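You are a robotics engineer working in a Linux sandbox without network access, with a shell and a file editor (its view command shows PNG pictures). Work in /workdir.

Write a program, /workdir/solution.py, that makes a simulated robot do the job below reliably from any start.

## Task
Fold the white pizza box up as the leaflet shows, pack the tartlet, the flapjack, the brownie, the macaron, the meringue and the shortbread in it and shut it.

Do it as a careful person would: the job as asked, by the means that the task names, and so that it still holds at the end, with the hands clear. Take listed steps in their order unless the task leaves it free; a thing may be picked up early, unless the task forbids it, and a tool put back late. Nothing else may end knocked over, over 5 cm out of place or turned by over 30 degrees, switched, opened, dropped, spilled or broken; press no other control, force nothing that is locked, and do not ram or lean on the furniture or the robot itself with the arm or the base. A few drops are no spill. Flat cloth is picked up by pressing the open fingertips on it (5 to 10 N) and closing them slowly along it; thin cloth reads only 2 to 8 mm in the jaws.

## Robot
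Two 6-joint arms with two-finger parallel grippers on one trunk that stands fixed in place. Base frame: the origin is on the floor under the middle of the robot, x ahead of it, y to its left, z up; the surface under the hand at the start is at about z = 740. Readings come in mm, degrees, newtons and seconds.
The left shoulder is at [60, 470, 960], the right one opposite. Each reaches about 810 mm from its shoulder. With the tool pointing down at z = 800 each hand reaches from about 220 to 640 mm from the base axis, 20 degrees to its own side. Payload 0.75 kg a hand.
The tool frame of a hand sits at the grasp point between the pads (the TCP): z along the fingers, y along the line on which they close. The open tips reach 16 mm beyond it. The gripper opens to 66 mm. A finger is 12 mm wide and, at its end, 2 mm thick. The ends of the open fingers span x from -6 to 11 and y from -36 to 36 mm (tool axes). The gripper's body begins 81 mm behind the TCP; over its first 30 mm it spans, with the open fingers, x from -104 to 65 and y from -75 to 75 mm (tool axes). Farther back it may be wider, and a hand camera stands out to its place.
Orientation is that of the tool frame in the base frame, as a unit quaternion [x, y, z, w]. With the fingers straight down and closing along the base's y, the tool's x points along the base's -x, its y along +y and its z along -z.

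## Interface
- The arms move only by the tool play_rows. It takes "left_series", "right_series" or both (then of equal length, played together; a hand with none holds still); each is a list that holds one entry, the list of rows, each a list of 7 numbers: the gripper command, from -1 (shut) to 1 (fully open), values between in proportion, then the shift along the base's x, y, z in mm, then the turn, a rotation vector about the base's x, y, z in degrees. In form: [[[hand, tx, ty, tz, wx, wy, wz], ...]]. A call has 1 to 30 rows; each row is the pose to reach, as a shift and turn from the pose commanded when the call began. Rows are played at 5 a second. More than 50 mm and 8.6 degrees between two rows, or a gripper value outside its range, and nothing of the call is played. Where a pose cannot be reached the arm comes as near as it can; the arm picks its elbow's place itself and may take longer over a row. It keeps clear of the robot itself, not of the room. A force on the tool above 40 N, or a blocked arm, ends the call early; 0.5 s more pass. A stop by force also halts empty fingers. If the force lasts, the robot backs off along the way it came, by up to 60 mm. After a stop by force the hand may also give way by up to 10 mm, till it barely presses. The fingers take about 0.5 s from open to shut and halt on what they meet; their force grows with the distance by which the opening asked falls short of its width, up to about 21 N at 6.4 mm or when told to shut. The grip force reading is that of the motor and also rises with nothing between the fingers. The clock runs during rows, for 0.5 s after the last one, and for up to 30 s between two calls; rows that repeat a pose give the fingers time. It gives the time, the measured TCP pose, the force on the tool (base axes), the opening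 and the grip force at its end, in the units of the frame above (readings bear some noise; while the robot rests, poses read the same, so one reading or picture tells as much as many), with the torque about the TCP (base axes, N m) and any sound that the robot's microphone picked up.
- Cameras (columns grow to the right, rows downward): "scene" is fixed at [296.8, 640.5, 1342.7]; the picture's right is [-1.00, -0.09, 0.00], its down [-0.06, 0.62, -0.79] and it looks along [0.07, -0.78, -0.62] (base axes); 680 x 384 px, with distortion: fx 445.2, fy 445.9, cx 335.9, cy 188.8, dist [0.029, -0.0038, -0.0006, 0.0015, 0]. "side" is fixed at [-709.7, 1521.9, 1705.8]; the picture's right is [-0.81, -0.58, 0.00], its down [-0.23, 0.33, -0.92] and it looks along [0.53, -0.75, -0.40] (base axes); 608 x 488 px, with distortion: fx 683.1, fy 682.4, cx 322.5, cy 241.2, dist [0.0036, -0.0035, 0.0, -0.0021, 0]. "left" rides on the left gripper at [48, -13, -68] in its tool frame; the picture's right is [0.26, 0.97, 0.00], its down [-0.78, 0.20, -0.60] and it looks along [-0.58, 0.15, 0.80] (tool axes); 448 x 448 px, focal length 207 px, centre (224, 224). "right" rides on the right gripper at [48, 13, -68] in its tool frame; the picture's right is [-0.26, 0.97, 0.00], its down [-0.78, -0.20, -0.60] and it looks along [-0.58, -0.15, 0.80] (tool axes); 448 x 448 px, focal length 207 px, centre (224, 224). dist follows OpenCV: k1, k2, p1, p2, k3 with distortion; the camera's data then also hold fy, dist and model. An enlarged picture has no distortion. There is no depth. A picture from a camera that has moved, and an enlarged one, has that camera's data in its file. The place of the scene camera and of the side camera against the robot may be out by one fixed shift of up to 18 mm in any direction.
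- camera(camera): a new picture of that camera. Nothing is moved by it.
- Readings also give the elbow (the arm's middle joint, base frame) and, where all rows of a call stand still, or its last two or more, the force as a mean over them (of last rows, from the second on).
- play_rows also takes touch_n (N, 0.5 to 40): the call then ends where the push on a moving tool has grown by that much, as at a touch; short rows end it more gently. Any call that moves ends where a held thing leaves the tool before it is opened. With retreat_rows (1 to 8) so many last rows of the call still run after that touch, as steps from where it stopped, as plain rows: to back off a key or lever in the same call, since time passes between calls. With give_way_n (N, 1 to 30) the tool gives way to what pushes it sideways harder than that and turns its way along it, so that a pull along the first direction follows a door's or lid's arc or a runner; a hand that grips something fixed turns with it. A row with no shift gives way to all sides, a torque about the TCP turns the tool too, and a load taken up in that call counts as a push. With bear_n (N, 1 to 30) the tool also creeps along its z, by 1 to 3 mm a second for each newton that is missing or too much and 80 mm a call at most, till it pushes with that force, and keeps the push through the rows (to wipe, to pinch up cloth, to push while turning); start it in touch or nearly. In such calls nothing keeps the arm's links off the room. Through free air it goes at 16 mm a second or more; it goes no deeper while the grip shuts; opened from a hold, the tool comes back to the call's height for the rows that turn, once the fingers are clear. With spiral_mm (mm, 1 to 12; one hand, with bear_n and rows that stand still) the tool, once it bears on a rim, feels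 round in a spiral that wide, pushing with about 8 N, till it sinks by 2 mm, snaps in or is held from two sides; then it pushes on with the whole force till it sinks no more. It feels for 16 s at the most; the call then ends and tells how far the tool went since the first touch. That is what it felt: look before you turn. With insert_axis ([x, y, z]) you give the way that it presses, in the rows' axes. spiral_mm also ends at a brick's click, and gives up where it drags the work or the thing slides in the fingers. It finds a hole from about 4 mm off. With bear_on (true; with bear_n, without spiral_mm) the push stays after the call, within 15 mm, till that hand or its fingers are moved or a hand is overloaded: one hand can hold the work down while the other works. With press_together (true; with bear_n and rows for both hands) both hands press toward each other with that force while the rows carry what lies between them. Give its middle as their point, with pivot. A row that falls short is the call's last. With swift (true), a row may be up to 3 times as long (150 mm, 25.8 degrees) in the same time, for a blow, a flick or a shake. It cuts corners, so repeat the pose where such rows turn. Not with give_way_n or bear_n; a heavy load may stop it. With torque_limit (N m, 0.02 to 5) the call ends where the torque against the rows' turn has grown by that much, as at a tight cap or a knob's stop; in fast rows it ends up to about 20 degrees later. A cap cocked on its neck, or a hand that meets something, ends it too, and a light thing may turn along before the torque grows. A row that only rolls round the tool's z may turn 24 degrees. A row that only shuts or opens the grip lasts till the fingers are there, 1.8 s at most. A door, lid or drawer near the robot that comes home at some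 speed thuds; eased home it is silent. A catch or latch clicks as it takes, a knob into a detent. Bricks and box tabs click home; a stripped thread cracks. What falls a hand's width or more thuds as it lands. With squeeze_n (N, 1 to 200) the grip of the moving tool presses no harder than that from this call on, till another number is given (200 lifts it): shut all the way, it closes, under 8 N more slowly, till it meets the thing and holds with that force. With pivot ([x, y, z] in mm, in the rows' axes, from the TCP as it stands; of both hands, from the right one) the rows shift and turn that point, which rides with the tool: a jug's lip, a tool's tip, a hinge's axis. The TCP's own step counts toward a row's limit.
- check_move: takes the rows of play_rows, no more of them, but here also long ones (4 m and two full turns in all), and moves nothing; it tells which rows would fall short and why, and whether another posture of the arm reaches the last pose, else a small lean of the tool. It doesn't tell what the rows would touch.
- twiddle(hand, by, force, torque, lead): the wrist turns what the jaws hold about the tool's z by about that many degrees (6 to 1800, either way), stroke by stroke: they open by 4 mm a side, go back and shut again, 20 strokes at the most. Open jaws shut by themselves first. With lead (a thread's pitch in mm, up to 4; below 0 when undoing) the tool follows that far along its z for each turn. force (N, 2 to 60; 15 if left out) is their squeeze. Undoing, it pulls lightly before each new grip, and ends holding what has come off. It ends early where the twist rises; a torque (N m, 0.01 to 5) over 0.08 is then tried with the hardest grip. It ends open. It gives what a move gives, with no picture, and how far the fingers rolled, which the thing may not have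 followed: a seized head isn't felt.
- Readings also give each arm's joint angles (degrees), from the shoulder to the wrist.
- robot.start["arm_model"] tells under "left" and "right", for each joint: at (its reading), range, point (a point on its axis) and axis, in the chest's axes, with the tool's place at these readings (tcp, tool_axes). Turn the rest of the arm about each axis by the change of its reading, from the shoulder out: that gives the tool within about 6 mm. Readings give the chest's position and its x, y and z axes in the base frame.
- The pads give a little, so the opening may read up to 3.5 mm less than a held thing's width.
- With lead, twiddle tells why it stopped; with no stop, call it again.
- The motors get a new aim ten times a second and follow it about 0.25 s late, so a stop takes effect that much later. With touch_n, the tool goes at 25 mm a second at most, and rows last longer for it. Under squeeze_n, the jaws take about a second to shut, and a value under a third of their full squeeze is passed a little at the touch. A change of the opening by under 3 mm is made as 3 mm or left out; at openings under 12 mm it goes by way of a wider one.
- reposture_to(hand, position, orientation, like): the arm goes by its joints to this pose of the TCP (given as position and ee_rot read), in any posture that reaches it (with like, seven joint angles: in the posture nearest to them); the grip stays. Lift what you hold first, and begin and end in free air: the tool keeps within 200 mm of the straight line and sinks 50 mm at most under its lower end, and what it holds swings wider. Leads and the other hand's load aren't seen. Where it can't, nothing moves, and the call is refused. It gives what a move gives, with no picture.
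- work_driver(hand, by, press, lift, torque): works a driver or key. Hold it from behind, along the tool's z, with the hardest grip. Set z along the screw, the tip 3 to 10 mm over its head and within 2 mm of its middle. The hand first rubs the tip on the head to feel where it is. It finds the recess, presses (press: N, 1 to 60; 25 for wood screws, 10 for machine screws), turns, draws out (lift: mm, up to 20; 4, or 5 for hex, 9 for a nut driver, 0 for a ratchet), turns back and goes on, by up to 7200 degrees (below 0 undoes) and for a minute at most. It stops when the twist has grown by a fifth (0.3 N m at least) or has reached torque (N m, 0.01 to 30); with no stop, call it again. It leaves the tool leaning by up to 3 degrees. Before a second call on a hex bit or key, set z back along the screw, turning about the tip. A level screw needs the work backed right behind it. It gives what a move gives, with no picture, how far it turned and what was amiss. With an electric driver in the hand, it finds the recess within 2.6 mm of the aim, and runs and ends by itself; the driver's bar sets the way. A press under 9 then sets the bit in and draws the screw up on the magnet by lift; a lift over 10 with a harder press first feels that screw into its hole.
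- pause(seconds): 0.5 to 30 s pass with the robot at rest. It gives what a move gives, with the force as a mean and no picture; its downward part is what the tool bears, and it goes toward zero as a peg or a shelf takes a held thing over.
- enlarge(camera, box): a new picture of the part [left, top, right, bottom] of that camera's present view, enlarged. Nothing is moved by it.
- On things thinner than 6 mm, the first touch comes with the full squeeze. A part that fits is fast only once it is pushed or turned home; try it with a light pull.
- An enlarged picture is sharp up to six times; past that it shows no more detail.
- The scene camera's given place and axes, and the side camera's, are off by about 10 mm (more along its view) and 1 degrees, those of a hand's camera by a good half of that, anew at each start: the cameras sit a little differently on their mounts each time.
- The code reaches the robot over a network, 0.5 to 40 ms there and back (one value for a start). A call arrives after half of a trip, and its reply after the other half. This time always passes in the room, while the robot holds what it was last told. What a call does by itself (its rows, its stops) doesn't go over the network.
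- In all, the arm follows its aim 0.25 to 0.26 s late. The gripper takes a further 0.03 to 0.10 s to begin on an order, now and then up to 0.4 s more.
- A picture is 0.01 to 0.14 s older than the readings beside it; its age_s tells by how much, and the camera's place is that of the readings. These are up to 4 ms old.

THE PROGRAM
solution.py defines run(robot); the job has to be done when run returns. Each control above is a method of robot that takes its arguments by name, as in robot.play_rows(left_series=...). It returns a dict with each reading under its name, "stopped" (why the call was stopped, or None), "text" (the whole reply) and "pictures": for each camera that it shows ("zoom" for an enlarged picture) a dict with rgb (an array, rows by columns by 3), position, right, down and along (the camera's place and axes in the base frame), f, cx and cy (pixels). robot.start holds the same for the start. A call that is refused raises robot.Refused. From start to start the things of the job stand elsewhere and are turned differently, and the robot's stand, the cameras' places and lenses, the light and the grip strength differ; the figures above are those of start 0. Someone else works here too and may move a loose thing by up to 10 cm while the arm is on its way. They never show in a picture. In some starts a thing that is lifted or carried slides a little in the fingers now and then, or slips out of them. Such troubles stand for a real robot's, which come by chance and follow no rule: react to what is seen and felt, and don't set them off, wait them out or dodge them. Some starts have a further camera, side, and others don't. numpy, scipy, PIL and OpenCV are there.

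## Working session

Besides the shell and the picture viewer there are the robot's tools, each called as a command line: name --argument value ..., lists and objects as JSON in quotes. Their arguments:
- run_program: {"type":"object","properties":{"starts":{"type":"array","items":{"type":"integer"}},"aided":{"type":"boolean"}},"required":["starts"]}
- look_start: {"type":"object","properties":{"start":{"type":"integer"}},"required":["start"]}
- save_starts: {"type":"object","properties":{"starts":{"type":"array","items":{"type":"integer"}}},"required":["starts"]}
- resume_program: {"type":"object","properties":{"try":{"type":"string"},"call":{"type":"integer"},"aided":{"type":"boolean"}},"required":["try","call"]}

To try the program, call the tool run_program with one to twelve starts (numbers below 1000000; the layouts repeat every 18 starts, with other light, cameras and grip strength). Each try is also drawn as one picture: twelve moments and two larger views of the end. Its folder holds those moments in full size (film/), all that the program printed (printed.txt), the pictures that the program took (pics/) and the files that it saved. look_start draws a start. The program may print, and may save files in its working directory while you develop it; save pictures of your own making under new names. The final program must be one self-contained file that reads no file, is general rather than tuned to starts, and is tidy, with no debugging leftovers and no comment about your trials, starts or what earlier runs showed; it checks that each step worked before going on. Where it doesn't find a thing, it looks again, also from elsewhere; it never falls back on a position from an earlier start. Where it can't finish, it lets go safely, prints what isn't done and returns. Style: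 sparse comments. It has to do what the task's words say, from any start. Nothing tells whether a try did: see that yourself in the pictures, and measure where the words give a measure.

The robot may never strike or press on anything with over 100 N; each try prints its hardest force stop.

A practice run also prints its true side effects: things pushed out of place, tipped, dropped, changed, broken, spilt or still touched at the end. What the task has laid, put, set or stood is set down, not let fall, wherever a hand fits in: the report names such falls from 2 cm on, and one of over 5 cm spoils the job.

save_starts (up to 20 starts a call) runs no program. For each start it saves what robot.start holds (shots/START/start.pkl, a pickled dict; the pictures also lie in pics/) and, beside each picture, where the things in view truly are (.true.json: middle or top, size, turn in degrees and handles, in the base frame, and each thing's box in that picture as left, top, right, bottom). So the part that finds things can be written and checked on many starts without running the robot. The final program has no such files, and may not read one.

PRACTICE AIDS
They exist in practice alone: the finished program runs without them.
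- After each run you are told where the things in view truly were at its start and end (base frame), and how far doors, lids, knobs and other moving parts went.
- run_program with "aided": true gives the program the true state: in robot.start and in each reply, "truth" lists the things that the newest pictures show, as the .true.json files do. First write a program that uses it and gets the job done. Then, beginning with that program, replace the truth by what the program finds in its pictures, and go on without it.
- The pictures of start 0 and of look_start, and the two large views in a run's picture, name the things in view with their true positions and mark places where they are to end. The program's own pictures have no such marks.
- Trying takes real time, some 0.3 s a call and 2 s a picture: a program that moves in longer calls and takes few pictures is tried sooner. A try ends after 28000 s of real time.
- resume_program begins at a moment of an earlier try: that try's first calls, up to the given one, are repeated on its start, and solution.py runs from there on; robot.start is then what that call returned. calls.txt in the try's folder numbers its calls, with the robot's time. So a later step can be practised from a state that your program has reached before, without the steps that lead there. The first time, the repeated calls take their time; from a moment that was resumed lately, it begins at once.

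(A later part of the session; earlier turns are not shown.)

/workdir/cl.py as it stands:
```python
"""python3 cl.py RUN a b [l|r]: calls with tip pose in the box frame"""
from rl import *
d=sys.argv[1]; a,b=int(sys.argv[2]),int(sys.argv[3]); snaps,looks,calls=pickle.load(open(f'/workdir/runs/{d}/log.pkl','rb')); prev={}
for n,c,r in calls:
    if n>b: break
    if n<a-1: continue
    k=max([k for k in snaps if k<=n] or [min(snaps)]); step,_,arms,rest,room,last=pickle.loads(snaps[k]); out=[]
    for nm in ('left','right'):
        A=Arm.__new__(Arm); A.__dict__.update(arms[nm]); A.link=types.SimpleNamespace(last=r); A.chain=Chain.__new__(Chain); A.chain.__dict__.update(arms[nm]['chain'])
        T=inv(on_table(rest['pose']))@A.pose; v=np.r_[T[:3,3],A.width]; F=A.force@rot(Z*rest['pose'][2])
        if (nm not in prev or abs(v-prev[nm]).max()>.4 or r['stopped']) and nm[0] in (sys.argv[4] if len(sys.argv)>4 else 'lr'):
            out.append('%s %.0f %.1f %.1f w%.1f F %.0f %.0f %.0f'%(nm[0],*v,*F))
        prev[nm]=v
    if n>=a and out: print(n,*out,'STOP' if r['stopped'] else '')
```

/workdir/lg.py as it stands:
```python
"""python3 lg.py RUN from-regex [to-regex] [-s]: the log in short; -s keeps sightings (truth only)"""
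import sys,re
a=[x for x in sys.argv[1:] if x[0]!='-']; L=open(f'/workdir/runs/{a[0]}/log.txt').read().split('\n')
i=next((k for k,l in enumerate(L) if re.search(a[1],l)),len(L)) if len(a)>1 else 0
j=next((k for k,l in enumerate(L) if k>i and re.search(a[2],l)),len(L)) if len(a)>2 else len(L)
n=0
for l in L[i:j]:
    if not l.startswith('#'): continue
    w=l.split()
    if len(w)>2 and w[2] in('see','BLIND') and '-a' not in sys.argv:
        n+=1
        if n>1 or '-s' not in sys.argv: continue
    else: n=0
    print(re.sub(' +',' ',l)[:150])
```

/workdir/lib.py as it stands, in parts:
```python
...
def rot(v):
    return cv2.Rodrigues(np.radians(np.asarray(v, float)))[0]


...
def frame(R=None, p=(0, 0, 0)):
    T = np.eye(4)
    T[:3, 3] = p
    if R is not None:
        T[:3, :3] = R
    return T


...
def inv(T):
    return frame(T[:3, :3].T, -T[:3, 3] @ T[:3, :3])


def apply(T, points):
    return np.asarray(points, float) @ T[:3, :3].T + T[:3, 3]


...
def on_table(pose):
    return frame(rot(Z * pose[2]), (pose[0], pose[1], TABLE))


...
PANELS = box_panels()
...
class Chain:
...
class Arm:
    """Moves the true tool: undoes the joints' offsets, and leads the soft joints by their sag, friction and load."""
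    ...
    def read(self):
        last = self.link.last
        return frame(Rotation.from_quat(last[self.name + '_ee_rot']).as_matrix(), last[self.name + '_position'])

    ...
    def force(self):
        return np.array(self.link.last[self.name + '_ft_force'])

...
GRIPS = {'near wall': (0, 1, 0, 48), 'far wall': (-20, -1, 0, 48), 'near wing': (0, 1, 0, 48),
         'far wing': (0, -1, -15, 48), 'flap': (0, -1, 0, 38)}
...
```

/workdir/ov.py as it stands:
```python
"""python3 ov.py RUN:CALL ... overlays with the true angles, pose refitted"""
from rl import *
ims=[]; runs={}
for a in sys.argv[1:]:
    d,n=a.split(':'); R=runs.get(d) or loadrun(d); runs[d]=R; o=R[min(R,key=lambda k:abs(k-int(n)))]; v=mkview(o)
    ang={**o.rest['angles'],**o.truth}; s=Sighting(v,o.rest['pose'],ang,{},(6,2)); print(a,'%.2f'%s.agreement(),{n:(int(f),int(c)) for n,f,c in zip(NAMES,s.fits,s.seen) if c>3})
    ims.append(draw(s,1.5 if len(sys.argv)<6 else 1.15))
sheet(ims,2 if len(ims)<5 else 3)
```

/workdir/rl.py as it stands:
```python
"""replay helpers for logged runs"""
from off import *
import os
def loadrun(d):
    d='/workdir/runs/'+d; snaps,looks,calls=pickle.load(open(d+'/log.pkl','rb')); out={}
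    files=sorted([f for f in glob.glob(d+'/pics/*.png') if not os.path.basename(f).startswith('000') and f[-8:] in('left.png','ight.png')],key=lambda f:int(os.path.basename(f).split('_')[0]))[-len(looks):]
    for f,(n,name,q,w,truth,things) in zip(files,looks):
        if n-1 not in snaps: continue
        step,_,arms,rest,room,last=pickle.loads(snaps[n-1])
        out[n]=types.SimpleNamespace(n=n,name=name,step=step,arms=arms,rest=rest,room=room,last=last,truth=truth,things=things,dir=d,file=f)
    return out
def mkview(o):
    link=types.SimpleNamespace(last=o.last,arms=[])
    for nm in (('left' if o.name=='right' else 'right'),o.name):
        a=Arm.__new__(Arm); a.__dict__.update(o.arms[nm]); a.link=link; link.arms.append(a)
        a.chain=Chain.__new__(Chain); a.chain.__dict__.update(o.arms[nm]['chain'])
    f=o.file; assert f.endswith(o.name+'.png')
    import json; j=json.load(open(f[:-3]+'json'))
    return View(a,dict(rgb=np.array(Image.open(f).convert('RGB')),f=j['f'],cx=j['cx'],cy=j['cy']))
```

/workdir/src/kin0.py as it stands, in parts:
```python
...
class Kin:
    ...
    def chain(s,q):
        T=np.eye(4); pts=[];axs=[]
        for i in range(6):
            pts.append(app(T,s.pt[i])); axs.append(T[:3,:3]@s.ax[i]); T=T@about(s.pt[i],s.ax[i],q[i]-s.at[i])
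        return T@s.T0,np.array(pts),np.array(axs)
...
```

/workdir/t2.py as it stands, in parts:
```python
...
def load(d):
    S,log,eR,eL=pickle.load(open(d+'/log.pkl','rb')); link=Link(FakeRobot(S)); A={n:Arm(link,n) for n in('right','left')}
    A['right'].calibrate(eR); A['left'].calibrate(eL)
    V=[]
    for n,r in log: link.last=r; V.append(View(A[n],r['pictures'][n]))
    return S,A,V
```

View /workdir/runs/100_start125/film.png

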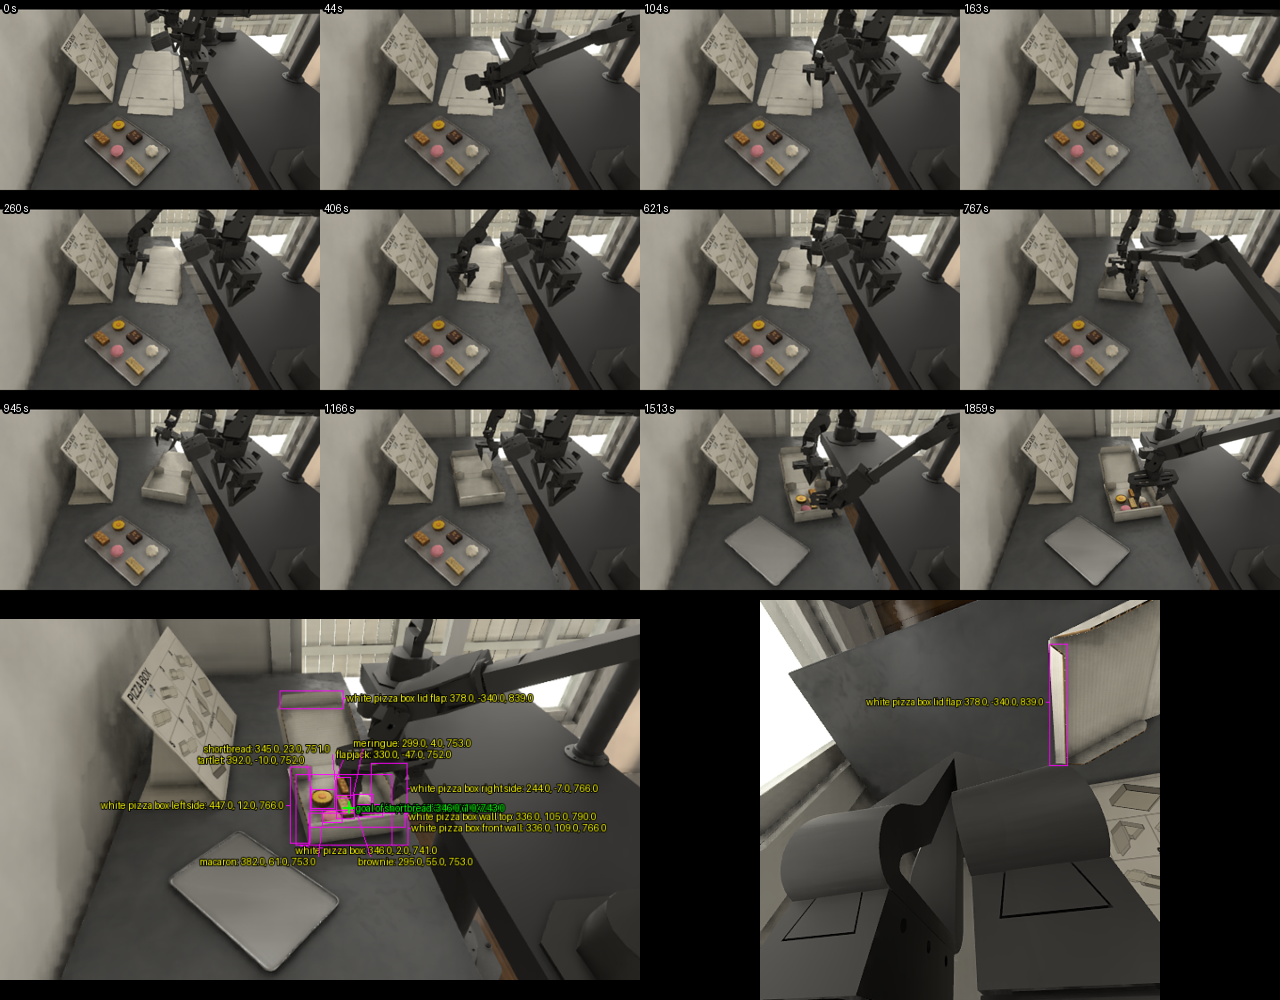

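```bash
cd /workdir; python3 - <<'E'
import pickle,glob,re
for d in sorted(glob.glob('runs/*_start*')):
    try: L=open(d+'/log.txt').read()
    except: continue
    if 'lift_by_flap' not in L or int(d[5:8])<60: continue
    snaps,looks,calls=pickle.load(open(d+'/log.pkl','rb'))
    n=int(re.search(r'#(\d+) \d+s +lift_by_flap',L)[1])
    a=[l for l in looks if l[0]<n]; b=[l for l in looks if l[0]>n]
    f=lambda t:' '.join('%s %.0f'%(k[:6],t.get(k,-99)) for k in ('near back ear','far back ear','back','lid','flap'))
    print(d[5:],'|',f(a[-1][4]) if a else '','|',f(b[0][4]) if b else '','|',f(b[1][4]) if len(b)>1 else '')
E
grep -h "back ear\|bea" runs/100_start125/log.txt | head -20; python3 lg.py 100_start125 'fold the ears' 'fold and latch' -a
```

```text
088_start0 | near b 82 far ba 86 back -0 lid 0 flap 81 | near b 83 far ba 86 back -0 lid 6 flap 81 | near b 84 far ba 86 back -0 lid 12 flap 81
091_start13 | near b 86 far ba 83 back -0 lid 0 flap 75 | near b 86 far ba 83 back -0 lid 5 flap 70 | near b 87 far ba 83 back -0 lid 11 flap 70
091_start88 | near b 86 far ba 80 back -0 lid 0 flap 75 | near b 86 far ba 80 back -0 lid 12 flap 75 | near b 87 far ba 80 back -0 lid 12 flap 75
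092_start95 | near b 82 far ba 82 back -0 lid 0 flap 77 | near b 83 far ba 82 back -0 lid 4 flap 76 | near b 84 far ba 82 back -0 lid 12 flap 76
100_start110 | near b 83 far ba 81 back -0 lid 0 flap 80 | near b 84 far ba 81 back -0 lid 7 flap 75 | near b 84 far ba 81 back -0 lid 12 flap 75
100_start111 | near b 81 far ba 80 back -0 lid 0 flap 75 | near b 82 far ba 80 back -0 lid 12 flap 73 | near b 84 far ba 80 back -0 lid 11 flap 73
100_start112 | near b 84 far ba 82 back -0 lid 0 flap 74 | near b 85 far ba 82 back -0 lid 5 flap 74 | near b 85 far ba 82 back -0 lid 12 flap 74
100_start114 | near b 85 far ba 82 back -0 lid 0 flap 81 | near b 86 far ba 82 back -0 lid 4 flap 76 | near b 86 far ba 82 back -0 lid 13 flap 76
100_start115 | near b 84 far ba 80 back -0 lid 0 flap 78 | near b 84 far ba 80 back -0 lid 13 flap 74 | near b 84 far ba 80 back -0 lid 12 flap 74
100_start119 | near b 83 far ba 80 back 0 lid -0 flap 79 | near b 84 far ba 80 back 0 lid 12 flap 74 | near b 84 far ba 80 back 0 lid 12 flap 74
100_start120 | near b 82 far ba 81 back -0 lid 0 flap 75 | near b 83 far ba 81 back -0 lid 12 flap 73 | near b 84 far ba 81 back -0 lid 11 flap 73
100_start122 | near b 82 far ba 81 back -0 lid 0 flap 79 | near b 83 far ba 81 back -0 lid 8 flap 76 | near b 84 far ba 81 back -0 lid 12 flap 76
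100_start124 | near b 85 far ba 82 back -0 lid 0 flap 75 | near b 86 far ba 82 back -0 lid 5 flap 74 | near b 86 far ba 82 back -0 lid 12 flap 74
100_start125 | near b 80 far ba 80 back -0 lid 0 flap 76 | near b 81 far ba 80 back -0 lid 16 flap 73 | near b 81 far ba 80 back -0 lid 9 flap 70
#144 183s see r 432 -132 169 d3 0.94/112 nwa 86(86) nfea -8(-8) nbea -5(-8)?
#154 198s see r 400 -205 170 d5 0.96/112 nbea -5(-8)?
#174 221s see r 397 -201 168 d5 0.96/115 nbea -5(-8)? fwa 7(5)
#188 242s see r 385 -199 167 d13 0.96/141 nbea -5(-8)? fwa 25(25)?
#202 264s see r 374 -197 166 d11 0.96/102 nbea -5(-8)? fwa 37(37)
#217 286s see r 374 -196 166 d2 0.94/72 nbea -5(-8)? fwa 74(74)
#230 306s see r 373 -196 166 d1 0.94/70 nbea -5(-8)? fwa 83(84) ffea -2(-3) fbea -5(-3)?
#244 328s see r 368 -196 166 d5 0.91/71 nbea -5(-8)? fwa 87(87) ffea -10(-11)? fbea -5(-11)?
#248 333s see r 368 -194 166 d2 0.82/175* nwa 90(85) nbea -5(-8)? ffea -10(-11) fbea -5(-11)?
#259 353s see r 367 -199 165 d4 0.85/167 nfea 41(40) nbea -5(-8)? fbea -5(-11)?
#269 370s see r 364 -200 165 d4 0.88/166 nfea 72(71) nbea -5(-8)? fbea -5(-11)?
#279 388s see r 364 -205 166 d5 0.91/159 nfea 88(86) nbea -5(-8)? fbea -5(-11)?
#282 391s see r 365 -205 166 d0 0.81/78* nbea -5(-8)? fbea -5(-11)?
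#293 411s see r 363 -208 166 d3 0.77/71* nbea -5(-8)? ffea 41(40) fbea -5(-11)?
#304 430s see r 366 -213 165 d6 0.84/80 nbea -5(-8)? ffea 68(67) fbea -5(-11)?
#315 448s see r 365 -216 165 d4 0.80/79* nbea -5(-8)? ffea 84(82) fbea -5(-11)?
#318 452s see r 365 -217 165 d1 0.94/75 nbea -5(-8)? fbea -9(-11)
#329 471s see r 367 -215 166 d2 0.87/62* nbea -5(-8)? fbea 40(39)
#340 489s see r 372 -214 165 d5 0.91/67 nbea -5(-8)? fbea 69(69)
#351 508s see r 373 -207 166 d7 0.88/73 nbea -5(-8)? fwa 86(80) fbea 81(81)
#244 328s == fold the ears in 17:22
#248 333s see r 368 -194 166 d2 0.82/175* nwa 90(85) nbea -5(-8)? ffea -10(-11) fbea -5(-11)?
#259 353s see r 367 -199 165 d4 0.85/167 nfea 41(40) nbea -5(-8)? fbea -5(-11)?
#269 370s see r 364 -200 165 d4 0.88/166 nfea 72(71) nbea -5(-8)? fbea -5(-11)?
#279 388s see r 364 -205 166 d5 0.91/159 nfea 88(86) nbea -5(-8)? fbea -5(-11)?
#282 391s see r 365 -205 166 d0 0.81/78* nbea -5(-8)? fbea -5(-11)?
#293 411s see r 363 -208 166 d3 0.77/71* nbea -5(-8)? ffea 41(40) fbea -5(-11)?
#304 430s see r 366 -213 165 d6 0.84/80 nbea -5(-8)? ffea 68(67) fbea -5(-11)?
#315 448s see r 365 -216 165 d4 0.80/79* nbea -5(-8)? ffea 84(82) fbea -5(-11)?
#318 452s see r 365 -217 165 d1 0.94/75 nbea -5(-8)? fbea -9(-11)
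#329 471s see r 367 -215 166 d2 0.87/62* nbea -5(-8)? fbea 40(39)
#340 489s see r 372 -214 165 d5 0.91/67 nbea -5(-8)? fbea 69(69)
#351 508s see r 373 -207 166 d7 0.88/73 nbea -5(-8)? fwa 86(80) fbea 81(81)
#362 527s see r 375 -202 166 d6 0.86/75 nbea -5(-8)? fwa 85(78) fbea 81(81)
#362 527s MOVE [ 375. -202. 166.] -> [ 388. -201. 167.] [ 400. -200. 168.] grip [103. 0. 30.]
#372 540s see r 396 -198 168 d4 0.84/140 nwa 82(86) nbea -8(-8) fwa 85(78)
#383 560s see r 399 -193 167 d6 0.84/156 nbea 37(36) fwa 84(78)
#394 578s see r 400 -184 165 d10 0.92/154* nbea 65(63)
#405 596s see r 403 -180 165 d5 0.90/158 nbea 83(81)
#405 596s MOVE [ 403. -180. 165.] -> [ 403. -180. 165.] grip [103. 0. 30.]
#412 605s MOVE [ 403. -180. 165.] -> [ 403. -180. 165.] grip [-103. 0. 30.]
#415 608s see r 403 -180 164 d1 0.90/40 nwa 87(86)?
```

```bash
cd /workdir; cat mp.py | head -40; grep -h calibrate runs/100_start117/log.txt runs/100_start118/log.txt; python3 ov.py 100_start117:752 100_start117:770 100_start117:808 100_start117:864; python3 cl.py 100_start117 752 770 r
```

```text
"""python3 mp.py RUN[:CALL] ...: mosaic of the calibration views with the room's limits, and the box at the call"""
from rl import *
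ims=[]
for a in sys.argv[1:]:
    d,*n=a.split(':'); R=loadrun(d); snaps=pickle.load(open(f'/workdir/runs/{d}/log.pkl','rb'))[0]
    k=min(k for k in snaps if pickle.loads(snaps[k])[0]>=1); _,_,arms,rest,room,_=pickle.loads(snaps[k])
    room_=Room.__new__(Room); room_.__dict__.update(room)
    corner,size,scale=np.array([60,-900]),(350,640),2; st=[]
    for c in [c for c in R if c<k][1:]:
        rgb,seen=mkview(R[c]).from_above(corner,size,scale,TABLE); st.append(np.where(seen[...,None],np.float32(rgb),np.nan))
    im=np.uint8(np.nan_to_num(np.nanmedian(st,0))).copy()
    cells=corner+(np.indices(size).transpose(1,2,0)+.5)*scale; P=np.concatenate([cells,np.full(size+(1,),TABLE)],-1)
    for f,col in((room_.from_leaflet(P),(255,0,0)),(room_.from_tray(P),(0,0,255)),(P[...,0]-room_.edge,(255,0,255)),(P[...,0]-184,(255,255,0)),(P[...,1]-room_.end,(0,255,255))): im[abs(f)<1.1]=col
    for kk,col in [(k,(0,255,0))]+[(max(c for c in snaps if c<=int(x)),(255,128,0)) for x in n]:
        r=pickle.loads(snaps[kk])[3]; p=edge_points(stacked(r['angles'],r['pose']),slice(None)); ij=np.clip(((p[:,:2]-corner)/scale).astype(int),0,np.array(size)-1); im[ij[:,0],ij[:,1]]=col
        print(d,kk,r['pose'].round(),'box margin %.0f'%room_.box_margin(on_table(r['pose']),r['angles']),{x:np.round(room[x],2) for x in('edge','foot','slant','left_end','right_end','end')})
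    im=im[::-1,::-1].copy(); cv2.putText(im,a,(5,15),0,.5,(255,255,0)); ims.append(im)
sheet(ims,2)
#57 60s   calibrate  (array([ 433., -298.,  194.]), {'edge': 257.5, 'end': -825.64, 'foot': 641.46, 'slant': 0.02, 'left_end': -46.5, 'right_end': -531.5})
#57 61s   calibrate  (array([ 256., -238.,  172.]), {'edge': 73.32, 'end': -747.38, 'foot': 483.74, 'slant': -0.02, 'left_end': -115.5, 'right_end': -600.5})
100_start117:752 0.86 {'base': (9, 11), 'front': (23, 26), 'rim': (16, 19), 'inner': (2, 3), 'back': (4, 4), 'flap': (14, 15), 'near wall': (1, 8), 'near front ear': (1, 4), 'near back ear': (6, 6), 'near wing': (31, 31), 'far wall': (17, 17), 'far back ear': (10, 10), 'far wing': (14, 14)}
100_start117:770 0.83 {'base': (10, 12), 'front': (19, 24), 'rim': (14, 19), 'inner': (2, 3), 'back': (5, 5), 'flap': (14, 15), 'near wall': (0, 8), 'near front ear': (1, 3), 'near back ear': (5, 6), 'near wing': (30, 30), 'far wall': (17, 17), 'far back ear': (9, 10), 'far wing': (14, 14)}
100_start117:808 0.81 {'base': (10, 12), 'front': (18, 24), 'rim': (12, 19), 'inner': (2, 3), 'back': (9, 9), 'flap': (14, 15), 'near wall': (2, 8), 'near front ear': (1, 3), 'near back ear': (6, 6), 'near wing': (27, 27), 'far wall': (13, 13), 'far back ear': (5, 7), 'far wing': (14, 14)}
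100_start117:864 0.80 {'base': (9, 12), 'front': (18, 24), 'rim': (13, 19), 'inner': (2, 3), 'back': (4, 4), 'flap': (13, 14), 'near wall': (1, 8), 'near front ear': (1, 3), 'near back ear': (6, 7), 'near wing': (28, 28), 'far wall': (17, 17), 'far back ear': (9, 11), 'far wing': (14, 14)}
753 r 116 265.1 6.2 w59.8 F -1 0 1 
754 r 118 264.4 5.1 w59.8 F -1 -0 0 
755 r 118 264.5 4.0 w60.2 F 2 1 27 
756 r 118 264.4 4.1 w59.8 F 3 -0 19 
757 r 118 263.7 8.1 w59.8 F -1 -1 -2 
758 r 115 265.7 10.6 w59.8 F -1 1 -2 
759 r 117 263.5 10.1 w59.8 F -1 0 -1 
760 r 120 263.9 3.4 w55.7 F 14 0 25 
761 r 121 264.3 3.2 w54.4 F 2 0 19 
762 r 119 264.1 3.3 w48.3 F 2 1 16 
763 r 118 264.2 4.0 w48.3 F 8 -0 21 
764 r 118 264.1 6.1 w48.0 F 8 1 19 
765 r 111 264.0 7.2 w26.9 F -0 0 4 
766 r 125 263.5 5.2 w62.7 F 3 -2 12 
767 r 122 265.1 12.7 w63.7 F 0 -1 -1 
768 r 36 265.5 151.8 w63.7 F 0 -0 -1 
769 r 32 269.8 152.8 w63.7 F 0 1 -2 
```

View /workdir/v/m.png

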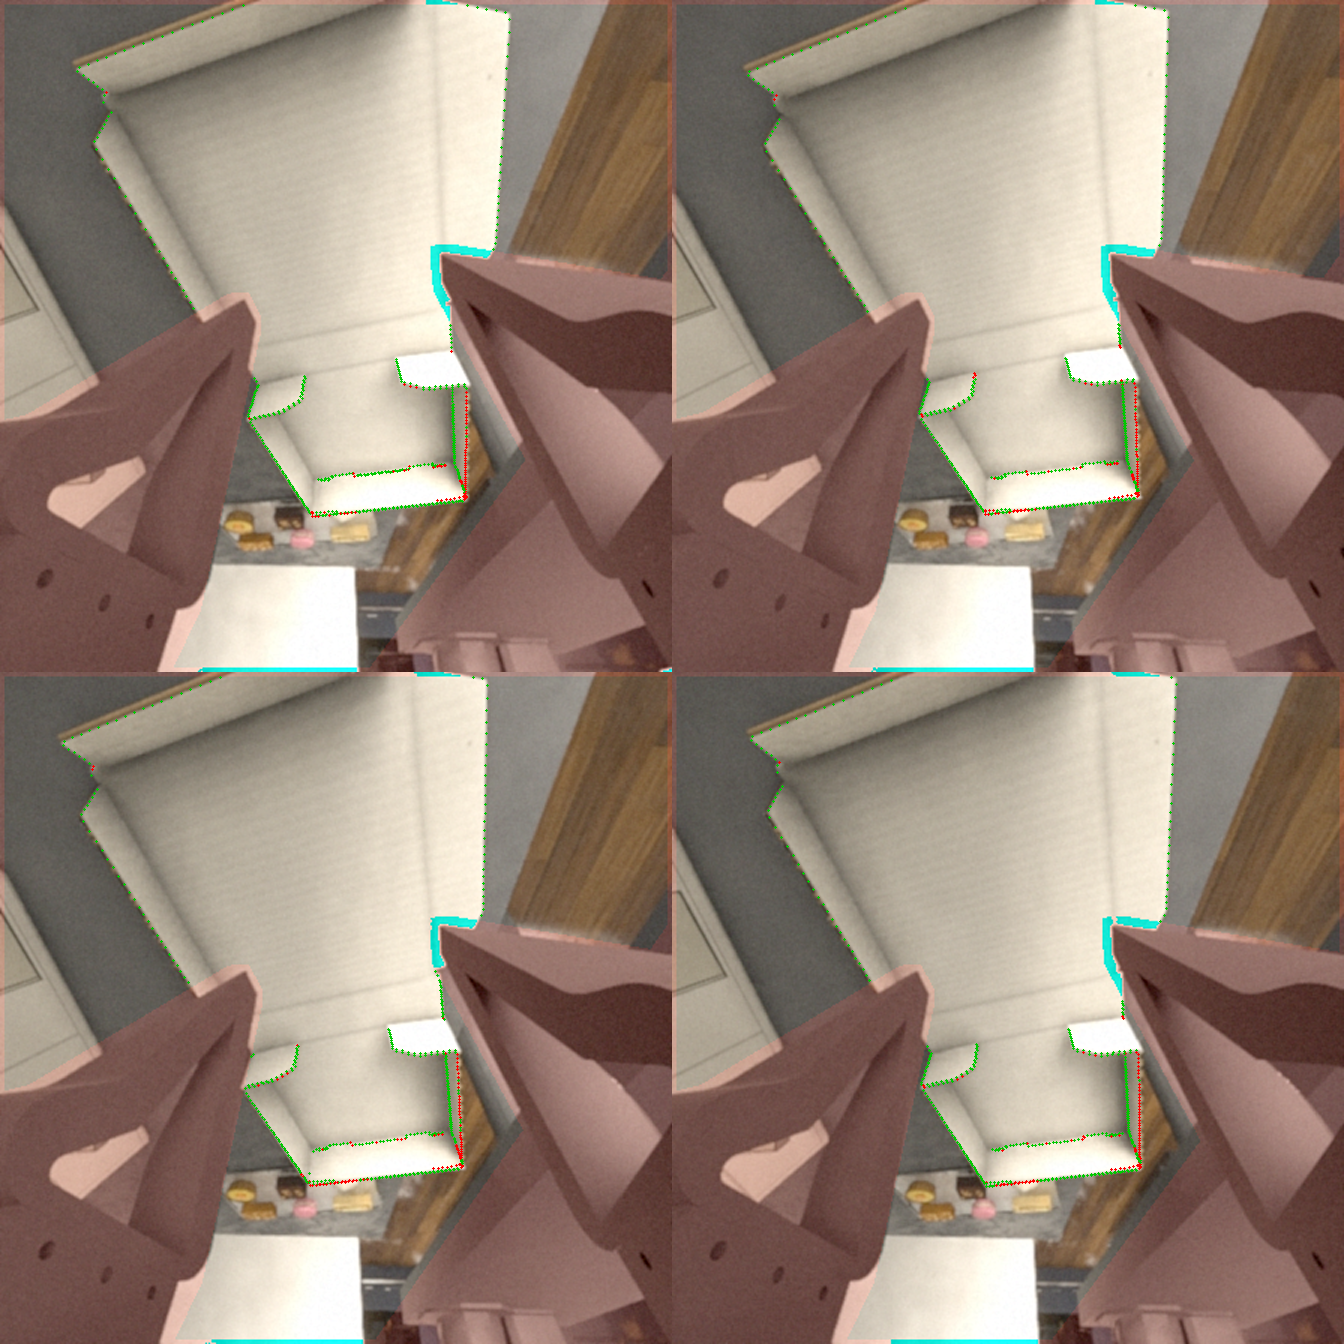

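```bash
cd /workdir; cat > bs.py <<'E'
"""python3 bs.py GLOB: bites by panel: tilt/width/x and the true (estimated) angle after"""
import glob,re,sys
S={'near wall':'nwa','far wall':'fwa','near wing':'nwi','far wing':'fwi','flap':'flap'}
for nm in S:
  print('==',nm)
  for d in sorted(sum((glob.glob('/workdir/runs/'+g) for g in sys.argv[1:]),[])):
    L=open(d+'/log.txt').read().split('\n'); out=[]; pose=None
    for i,l in enumerate(L):
        m=re.search(r'(see|BLIND) \w (\S+ \S+ \S+)',l)
        if m: p=m[2]
        m=re.search(r'bite '+nm+r' tilt (\S+) w (\S+) x (\S+) extra (\S+)',l)
        if m:
            pose=pose or p
            a=next((re.search(S[nm]+r' (\S+)\((\S+)\)',x) for x in L[i:i+4] if ' see ' in x and re.search(S[nm]+r' (\S+)\((\S+)\)',x)),None)
            e,t=(a[1],a[2]) if a else ('?','?')
            out.append('t%s/w%.0f/x%.0f>%s'%(m[1],float(m[2]),float(m[3]),t if t!='nan' and t!='?' and abs(float(t)-float(e))<7 else f'{t}[{e}]'))
    if out: print(d.split('/')[-1],pose,' '.join(out[:7]),'+%d'%(len(out)-7) if len(out)>7 else '')
E
python3 bs.py '100_*'
```

```text
== near wall
100_start110 511 -355 154 t25/w52/x-7>12 t48/w44/x-4>31 t48/w35/x-1>45 t48/w4/x-10>76 
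100_start111 459 -161 172 t25/w53/x-9>12 t48/w44/x-8>30 t48/w39/x0>40 t48/w2/x-2>75 
100_start112 425 -213 189 t25/w51/x-5>12 t48/w44/x-6>30 t48/w38/x-2>39 t48/w7/x2>71 
100_start114 401 -240 162 t25/w49/x-8>12 t48/w44/x-7>30 t23/w0/x9>13[24] t48/w44/x-2>32 t48/w3/x-6>73 
100_start115 379 -208 200 t21/w30/x-10>5 t25/w52/x-7>16 t48/w44/x-3>31 t48/w41/x-0>35 t48/w2/x2>73 
100_start117 433 -299 194 t25/w51/x-4>12 t48/w44/x-11>27 t48/w39/x-1>39 t48/w3/x1>73 
100_start118 368 -318 169 t-5/w42/x-18>0 t-5/w45/x-12>0 t-5/w39/x-13>0 t-5/w39/x-12>0 t-5/w24/x-4>0 t-5/w32/x-9>0 t-5/w37/x-14>0 +13
100_start119 418 -124 191 t25/w0/x3>8 t48/w45/x-6>26 t48/w38/x-3>41 t48/w3/x-1>73 
100_start120 399 -188 174 t25/w53/x-8>12 t48/w44/x-3>30 t48/w3/x-6>69 
100_start122 401 -259 184 t25/w50/x-4>12 t48/w44/x-4>29 t48/w35/x-6>44 t48/w6/x4>71 
100_start124 403 -229 173 t25/w52/x-7>12 t48/w44/x-4>30[8] t48/w2/x-8>71 
100_start125 419 -131 170 t21/w33/x-9>5 t25/w53/x-10>15 t48/w43/x-1>33 t48/w2/x-4>76 
== far wall
100_start110 517 -356 156 t25/w57/x-16>14 t48/w43/x-14>32 t48/w2/x-11>70 
100_start111 410 -207 180 t21/w39/x-31>4 t25/w55/x-28>16 t48/w42/x-16>31 t48/w3/x-15>74 
100_start112 379 -225 181 t21/w14/x-43>4 t25/w54/x-47>16 t48/w42/x-26>32 t48/w3/x-10>72 
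100_start114 334 -254 189 t15/w44/x-38>1 t25/w0/x-40>8 t48/w44/x-22>27 t48/w36/x-21>43 t48/w3/x-12>72 
100_start115 355 -230 174 t25/w54/x-35>15 t48/w43/x-25>31 t48/w3/x-14>73 
100_start117 419 -288 175 t15/w16/x-33>2 t25/w45/x-40>12 t48/w43/x-22>33 t48/w3/x-18>73 
100_start118 292 -311 169 t21/w28/x-47>3 t25/w51/x-44>13 t48/w42/x-25>31 t48/w3/x-12>72 
100_start119 378 -189 187 t25/w0/x-28>8 t48/w44/x-22>25 t48/w37/x-13>43 t48/w3/x-12>73 
100_start120 330 -189 178 t25/w0/x-23>8 t48/w44/x-13>27 t48/w35/x-14>45 t48/w3/x-9>72 
100_start122 353 -236 185 t25/w0/x-33>9 t48/w44/x-20>26 t48/w36/x-25>40[1] t-3/w30/x-13>44[5] t-2/w30/x-13>44[7] t48/w3/x-17>72 
100_start124 330 -239 183 t21/w0/x-42>4 t25/w54/x-49>15 t48/w42/x-26>33[11] t48/w2/x-16>75 
100_start125 400 -205 170 t21/w40/x-26>5 t48/w44/x-16>25 t48/w38/x-16>37 t48/w2/x-10>74 
== near wing
100_start110 390 -151 203 t25/w49/x-15>16 t48/w37/x-16>42 t48/w3/x-2>73 
100_start111 343 -105 195 t25/w46/x-10>14 t48/w36/x-8>33[4] t-3/w40/x-8>33[10] t48/w2/x-3>76 
100_start112 339 -146 198 t25/w45/x-8>14 t48/w36/x-7>33 t48/w3/x-2>69 
100_start114 372 -139 185 t25/w48/x-19>16 t48/w36/x-10>33 t48/w3/x-3>74 
100_start115 439 -111 173 t25/w44/x-9>14 t48/w36/x-6>31 t48/w3/x-4>74 
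100_start117 339 -176 197 t9/w27/x-5>0[14] t23/w0/x-1>1[40] t23/w0/x0>0 t15/w21/x-6>0 t9/w30/x-6>0 t15/w28/x-6>0[15] t23/w0/x2>0 +13
100_start119 442 -114 173 t25/w46/x-10>14[21] t48/w36/x-6>31 t48/w3/x-4>68 
100_start120 400 -111 179 t25/w44/x-10>14 t48/w36/x-11>29 t48/w30/x-12>44 t48/w5/x-2>71 
100_start122 387 -94 185 t25/w44/x-7>13[21] t48/w36/x-10>31 t48/w25/x-3>47 t48/w6/x-1>71 
100_start124 390 -270 182 t25/w44/x-9>14 t48/w36/x-2>33 t48/w3/x-4>73 
100_start125 394 -96 184 t25/w47/x-14>15 t48/w36/x-5>34[-2] t-3/w42/x-6>34[6] t48/w2/x-2>76 
== far wing
100_start110 493 -192 180 t48/w36/x-36>26 t48/w28/x-21>46 t48/w2/x-21>74 
100_start111 357 -116 159 t25/w49/x-32>16 t48/w33/x-11>39 t48/w2/x-32>72 
100_start112 357 -152 180 t15/w18/x-44>3 t25/w48/x-56>18 t48/w31/x-39>33 t48/w3/x-24>68 
100_start114 332 -152 162 t15/w0/x-31>1 t21/w0/x-34>6[21] t48/w36/x-29>22 t48/w3/x-25>76 
100_start115 362 -117 168 t21/w14/x-27>6 t48/w36/x-19>26 t48/w3/x-20>69 
100_start117 348 -157 179 t15/w0/x-46>0 t15/w0/x-40>1 t23/w0/x-25>4[32] t48/w36/x-29>21 t48/w3/x-30>66 
100_start119 358 -109 155 t9/w26/x-25>0 t15/w10/x-19>1 t25/w49/x-24>17 t48/w34/x-13>37 t48/w3/x-18>74 
100_start120 358 -131 163 t21/w0/x-27>7[19] t48/w36/x-18>26 t48/w3/x-13>65 
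100_start122 360 -130 162 t25/w49/x-30>15 t48/w33/x-21>34 t48/w3/x-13>69 
100_start124 286 -147 184 t15/w0/x-40>0 t23/w0/x-18>2[14] t35/w0/x-32>10[18] t48/w36/x-29>26 t48/w2/x-25>75 
100_start125 356 -126 162 t15/w15/x-30>1[17] t35/w0/x-19>3 t25/w50/x-41>17 t48/w34/x-23>41 t48/w3/x-12>70 
== flap
100_start110 456 -189 176 t25/w47/x-11>16 t38/w36/x-8>28 t38/w30/x-1>38 t38/w2/x-7>68 
100_start111 347 -120 196 t25/w48/x-13>15 t38/w36/x-3>28 t38/w30/x-2>38 t38/w2/x-6>68 
100_start112 316 -159 184 t25/w48/x-13>15[22] t38/w36/x-8>28 t38/w29/x-5>38 t38/w3/x-4>66 
100_start114 286 -132 184 t25/w48/x-15>16 t38/w36/x-9>28 t38/w2/x-4>72 
100_start115 435 -129 174 t25/w48/x-12>15 t38/w36/x-7>27 t38/w28/x-3>39 t38/w3/x-4>67 
100_start117 312 -160 179 t25/w49/x-15>16 t38/w34/x-6>32 t38/w3/x-2>67 
100_start119 438 -130 173 t25/w48/x-11>15 t38/w36/x-6>27 t38/w29/x-5>38 t38/w3/x-5>69 
100_start120 397 -129 180 t25/w48/x-10>15 t38/w36/x-4>27 t38/w30/x-9>37 t38/w3/x-3>68 
100_start122 386 -112 185 t25/w47/x-10>15 t38/w36/x-2>27 t38/w31/x-5>37 t38/w3/x-3>67 
100_start124 378 -288 186 t25/w49/x-21>15 t38/w37/x-12>32 t38/w2/x-9>71 
100_start125 393 -112 185 t25/w47/x-11>15 t38/w36/x-5>28 t38/w30/x-1>38 t38/w2/x-6>68 
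```

```bash
cd /workdir; cat > ft.py <<'E'
"""python3 ft.py RUN a b panel: fingertips in the crease's frame"""
from rl import *
d,a,b,name=sys.argv[1],int(sys.argv[2]),int(sys.argv[3]),sys.argv[4]
snaps,looks,calls=pickle.load(open(f'/workdir/runs/{d}/log.pkl','rb'))
along,flip,_,_=GRIPS[name][:4] if not isinstance(GRIPS[name][0],tuple) else (0,)+GRIPS[name][1:4]
_,point,way,outline=PANELS[name]; F=frame(rot(Z*way),(*point,0))
for n,c,r in calls:
    if not a<=n<=b or c!='play_rows': continue
    k=max(k for k in snaps if k<=n); k2=min([k for k in snaps if k>=n],default=k); _,_,arms,rest,room,_=pickle.loads(snaps[k2 if pickle.loads(snaps[k2])[3]['seen_at'] is None and 0 else k])
    if '-n' in sys.argv: rest=pickle.loads(snaps[k2])[3]
    link=types.SimpleNamespace(last=r); A=Arm.__new__(Arm); A.__dict__.update(arms['right']); A.link=link; A.chain=Chain.__new__(Chain); A.chain.__dict__.update(arms['right']['chain'])
    B=on_table(rest['pose'])@F; T=inv(B)@A.pose; i,o=(apply(T,Y*s*flip*A.width/2) for s in(-1,1))
    print(n,'in %.1f %.1f  out %.1f %.1f  y %.0f w %.1f tilt %.1f lean %.1f F'%(i[0],i[2],o[0],o[2],i[1],A.width,np.degrees(np.arctan2(-T[0,2]*-1,-T[2,2])),np.degrees(np.arcsin(T[1,2]))),(A.force@B[:3,:3]).round(),'grip %.0f'%r['right_finger_force'])
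E
python3 ft.py 100_start117 753 766 'near wing' -n;  python3 ft.py 100_start117 794 803 'near wing' -n; python3 ft.py 100_start117 809 817 'near wing' -n; grep -n "near wing" runs/100_start112/log.txt | head -3
```

```text
753 in -16.3 8.8  out 43.3 3.7  y 1 w 59.8 tilt -4.9 lean 0.4 F [-1.  0.  1.] grip 0
754 in -14.8 7.6  out 44.8 2.7  y 0 w 59.8 tilt -4.6 lean 0.0 F [-1. -0.  0.] grip 0
755 in -14.8 6.5  out 45.2 1.6  y 0 w 60.2 tilt -4.7 lean -0.1 F [ 2.  1. 27.] grip 1
756 in -14.4 4.6  out 45.4 3.6  y 0 w 59.8 tilt -1.0 lean 0.2 F [ 3. -0. 19.] grip 0
757 in -14.9 8.6  out 44.9 7.7  y -1 w 59.8 tilt -0.8 lean -0.2 F [-1. -1. -2.] grip 0
758 in -17.5 13.4  out 42.0 7.9  y 1 w 59.8 tilt -5.3 lean 0.2 F [-1.  1. -2.] grip 0
759 in -16.1 12.7  out 43.5 7.4  y -1 w 59.8 tilt -5.1 lean -0.3 F [-1.  0. -1.] grip 0
760 in -10.5 5.2  out 45.1 1.7  y -0 w 55.7 tilt -3.6 lean -0.1 F [14.  1. 25.] grip 5
761 in -9.1 4.7  out 45.2 1.8  y 0 w 54.4 tilt -3.1 lean -0.0 F [ 2.  0. 19.] grip 1
762 in -8.2 4.8  out 40.1 1.9  y -0 w 48.3 tilt -3.4 lean 0.1 F [ 2.  1. 16.] grip 11
763 in -8.5 4.5  out 39.7 3.5  y 0 w 48.3 tilt -1.3 lean 0.2 F [ 8. -0. 21.] grip 10
764 in -8.4 4.8  out 39.6 7.3  y -0 w 48.0 tilt 2.9 lean 0.1 F [ 8.  1. 19.] grip 10
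765 in -5.4 5.4  out 21.2 9.1  y -0 w 26.9 tilt 8.0 lean 0.2 F [-0.  0.  4.] grip 0
766 in -8.6 4.8  out 54.1 5.5  y -1 w 62.7 tilt 0.6 lean -0.2 F [ 3. -2. 12.] grip 0
794 in -15.8 12.9  out 44.5 7.9  y -1 w 60.5 tilt -4.8 lean -0.1 F [-1.  0.  2.] grip 0
795 in -11.4 5.7  out 44.8 1.7  y -1 w 56.3 tilt -4.0 lean -0.5 F [14.  1. 23.] grip 5
796 in -9.9 4.4  out 45.0 1.5  y 0 w 55.0 tilt -3.0 lean -0.1 F [ 2.  0. 34.] grip 1
797 in -10.0 4.5  out 44.9 1.5  y 0 w 55.0 tilt -3.1 lean -0.3 F [ 4.  1. 32.] grip 1
798 in -10.1 4.7  out 44.8 1.7  y -0 w 55.0 tilt -3.2 lean -0.2 F [ 4. -0. 23.] grip 1
799 in -7.6 4.9  out 41.3 1.9  y -0 w 49.0 tilt -3.4 lean -0.2 F [ 6.  1. 16.] grip 11
800 in -9.9 4.6  out 38.1 3.5  y -0 w 48.0 tilt -1.3 lean 0.1 F [ 9. -1. 13.] grip 11
801 in -9.9 4.6  out 37.8 6.6  y -0 w 47.7 tilt 2.3 lean -0.0 F [ 9. -1. 15.] grip 10
802 in -10.2 4.8  out 36.7 11.7  y -0 w 47.4 tilt 8.5 lean -0.0 F [ 9. -1. 20.] grip 10
803 in -5.9 5.6  out 14.9 10.6  y -1 w 21.4 tilt 13.5 lean 0.2 F [-0.  1.  3.] grip 0
809 in -16.2 12.9  out 43.8 7.7  y -1 w 60.2 tilt -4.9 lean 0.0 F [-1.  0.  1.] grip 0
810 in -11.6 5.7  out 44.3 1.9  y -1 w 56.0 tilt -3.9 lean -0.4 F [14. -2. 24.] grip 4
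811 in -10.0 4.4  out 44.6 1.5  y 0 w 54.7 tilt -3.0 lean 0.0 F [ 3. -2. 34.] grip 1
812 in -10.1 4.6  out 44.6 1.6  y -0 w 54.7 tilt -3.1 lean -0.3 F [ 2.  0. 28.] grip 1
813 in -10.1 4.9  out 44.5 1.7  y -0 w 54.7 tilt -3.3 lean -0.3 F [ 2. -0. 24.] grip 1
814 in -7.6 4.7  out 40.9 2.0  y -1 w 48.6 tilt -3.2 lean -0.2 F [ 6. -1. 14.] grip 11
815 in -7.7 4.7  out 40.9 3.7  y -1 w 48.6 tilt -1.2 lean -0.0 F [10. -1. 19.] grip 11
816 in -7.6 4.4  out 40.7 6.7  y -1 w 48.3 tilt 2.8 lean -0.1 F [12. -3. 21.] grip 10
817 in -6.3 5.4  out 23.8 9.5  y -0 w 30.4 tilt 7.7 lean 0.2 F [ 2. -0.  3.] grip 0
109:#786 1120s   feel near wing level 1.1 skew -0.2
110:#798 1134s   bite near wing tilt 25 w 45.2 x -7.7 extra 5
112:#812 1155s   bite near wing tilt 48 w 35.7 x -7.2 extra 1
```

```bash
cd /workdir; python3 ft.py 100_start112 782 799 'near wing';  python3 ft.py 100_start117 757 766 'near wing'; python3 ft.py 100_start117 543 557 'far wing';  python3 ft.py 100_start117 563 570 'far wing'; python3 ft.py 100_start122 0 0 'far wing'; grep -n "far wing" runs/100_start122/log.txt | head -2
```

```text
784 in -13.9 8.2  out 45.9 3.6  y -4 w 60.0 tilt -4.4 lean 0.0 F [-1. -0.  2.] grip 0
785 in -13.2 6.0  out 46.9 0.9  y -4 w 60.3 tilt -4.8 lean 0.1 F [ 1. -1. 26.] grip 0
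786 in -12.3 3.9  out 47.7 2.9  y -4 w 60.0 tilt -1.0 lean 0.0 F [ 2.  0. 15.] grip 0
787 in -12.0 9.1  out 48.0 8.5  y -4 w 60.0 tilt -0.6 lean 0.1 F [ 1.  0. -2.] grip 0
788 in -13.9 11.5  out 45.9 6.6  y -6 w 60.0 tilt -4.7 lean 0.2 F [-2. -0. -2.] grip 0
789 in -9.2 5.1  out 47.2 1.3  y -4 w 56.5 tilt -3.9 lean -0.3 F [13.  0. 21.] grip 5
790 in -6.9 4.0  out 47.2 1.0  y -4 w 54.2 tilt -3.2 lean 0.1 F [-0.  1. 19.] grip 1
791 in -5.1 3.8  out 42.1 1.1  y -4 w 47.3 tilt -3.3 lean 0.1 F [ 4.  0. 17.] grip 12
792 in -5.2 3.8  out 41.8 2.8  y -4 w 47.0 tilt -1.2 lean 0.0 F [ 8. -0. 19.] grip 12
793 in -5.3 3.8  out 41.6 5.8  y -4 w 47.0 tilt 2.5 lean -0.2 F [10.  0. 20.] grip 11
794 in -5.4 3.9  out 40.8 10.8  y -4 w 46.7 tilt 8.5 lean -0.2 F [10. -0. 20.] grip 12
795 in -5.5 4.1  out 39.1 15.9  y -4 w 46.1 tilt 14.8 lean -0.4 F [11. -1. 23.] grip 12
796 in -5.7 4.4  out 36.9 20.5  y -3 w 45.5 tilt 20.8 lean -0.2 F [12.  0. 20.] grip 12
797 in -5.8 4.5  out 35.4 23.2  y -4 w 45.2 tilt 24.5 lean -0.4 F [11. -1. 21.] grip 10
799 in -8.1 4.0  out 54.5 4.7  y 1 w 62.6 tilt 0.6 lean -0.2 F [ 5. -0. 13.] grip 0
757 in -10.4 8.6  out 49.4 7.7  y -6 w 59.8 tilt -0.8 lean -0.2 F [-1. -1. -2.] grip 0
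758 in -13.0 13.4  out 46.5 7.9  y -4 w 59.8 tilt -5.3 lean 0.3 F [-1.  1. -2.] grip 0
759 in -11.6 12.7  out 48.0 7.4  y -6 w 59.8 tilt -5.1 lean -0.2 F [-1.  0. -1.] grip 0
760 in -6.0 5.2  out 49.5 1.7  y -6 w 55.7 tilt -3.6 lean -0.1 F [14.  0. 25.] grip 5
761 in -4.7 4.7  out 49.7 1.8  y -5 w 54.4 tilt -3.1 lean 0.0 F [ 2.  0. 19.] grip 1
762 in -3.7 4.8  out 44.5 1.9  y -5 w 48.3 tilt -3.4 lean 0.2 F [ 2.  1. 16.] grip 11
763 in -4.1 4.5  out 44.2 3.5  y -5 w 48.3 tilt -1.2 lean 0.2 F [ 8. -0. 21.] grip 10
764 in -3.9 4.8  out 44.0 7.3  y -5 w 48.0 tilt 2.9 lean 0.0 F [ 8.  1. 19.] grip 10
765 in -0.9 5.4  out 25.7 9.1  y -6 w 26.9 tilt 8.0 lean 0.1 F [-0.  0.  4.] grip 0
766 in -4.1 4.8  out 58.5 5.5  y -6 w 62.7 tilt 0.6 lean -0.2 F [ 3. -2. 12.] grip 0
543 in -16.1 7.6  out 43.6 3.0  y 4 w 59.8 tilt -4.4 lean 0.3 F [-3. -0.  1.] grip 0
544 in -15.7 7.5  out 43.9 2.7  y 4 w 59.8 tilt -4.6 lean 0.3 F [-2.  1.  1.] grip 0
545 in -16.2 8.1  out 43.4 3.1  y 3 w 59.8 tilt -4.8 lean -0.0 F [ 3.  1. -1.] grip 0
546 in -16.2 7.5  out 43.1 2.7  y 2 w 59.5 tilt -4.6 lean -0.1 F [-0.  1. 11.] grip 0
547 in -16.4 5.1  out 43.3 4.1  y 2 w 59.8 tilt -0.9 lean 0.1 F [ 1.  1. 13.] grip 1
548 in -19.5 7.3  out 40.3 5.9  y 1 w 59.8 tilt -1.3 lean -0.4 F [ 3. -0. -2.] grip 0
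549 in -17.2 13.5  out 42.4 9.2  y 2 w 59.8 tilt -4.1 lean 0.1 F [-3.  0.  1.] grip 0
550 in -20.3 7.3  out 33.9 2.9  y 1 w 54.4 tilt -4.6 lean -0.0 F [ 7. -0.  5.] grip 2
551 in -20.7 5.0  out 33.3 2.5  y 1 w 54.1 tilt -2.6 lean -0.0 F [ 7. -1. 13.] grip 1
552 in -20.7 4.9  out 33.0 2.6  y 1 w 53.8 tilt -2.4 lean -0.0 F [ 7. -1. 14.] grip 0
553 in -22.2 5.0  out 31.2 2.5  y 1 w 53.4 tilt -2.6 lean -0.0 F [ 9. -1. 16.] grip 10
554 in -28.4 4.6  out 23.8 3.4  y 0 w 52.2 tilt -1.4 lean -0.1 F [13.  1. 20.] grip 10
555 in -36.1 4.8  out 15.6 7.1  y 1 w 51.8 tilt 2.5 lean -0.1 F [12. -1. 22.] grip 12
556 in -44.0 4.7  out 7.0 12.2  y 0 w 51.5 tilt 8.4 lean -0.1 F [14. -2. 22.] grip 10
557 in -47.5 4.7  out -47.5 4.7  y 1 w 0.0 tilt 11.5 lean -2.9 F [-5. -1. 27.] grip 16
563 in -8.3 13.5  out 51.8 9.1  y 1 w 60.2 tilt -4.2 lean -0.1 F [-3. -0.  0.] grip 0
564 in -9.4 7.3  out 45.1 2.9  y 0 w 54.7 tilt -4.5 lean -0.2 F [6. 1. 5.] grip 2
565 in -8.9 5.0  out 45.1 2.5  y 0 w 54.1 tilt -2.7 lean -0.1 F [ 2.  1. 16.] grip 0
566 in -8.6 4.8  out 44.4 2.6  y 0 w 53.1 tilt -2.4 lean -0.2 F [ 9.  1. 16.] grip 11
567 in -13.7 4.8  out 39.3 3.4  y -1 w 53.1 tilt -1.5 lean -0.2 F [12.  2. 20.] grip 11
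568 in -21.1 4.8  out 31.6 6.8  y -1 w 52.8 tilt 2.2 lean -0.0 F [12.  0. 20.] grip 11
569 in -28.2 4.8  out 23.7 12.4  y -2 w 52.5 tilt 8.4 lean -0.0 F [13. -0. 20.] grip 11
570 in -32.0 4.5  out -32.0 4.5  y -2 w 0.0 tilt 11.4 lean -2.5 F [-10.  -1.  36.] grip 7
75:#546 768s   feel far wing level -0.6 skew 0.2
76:#558 784s   bite far wing tilt 25 w 49.4 x -29.6 extra 0
```

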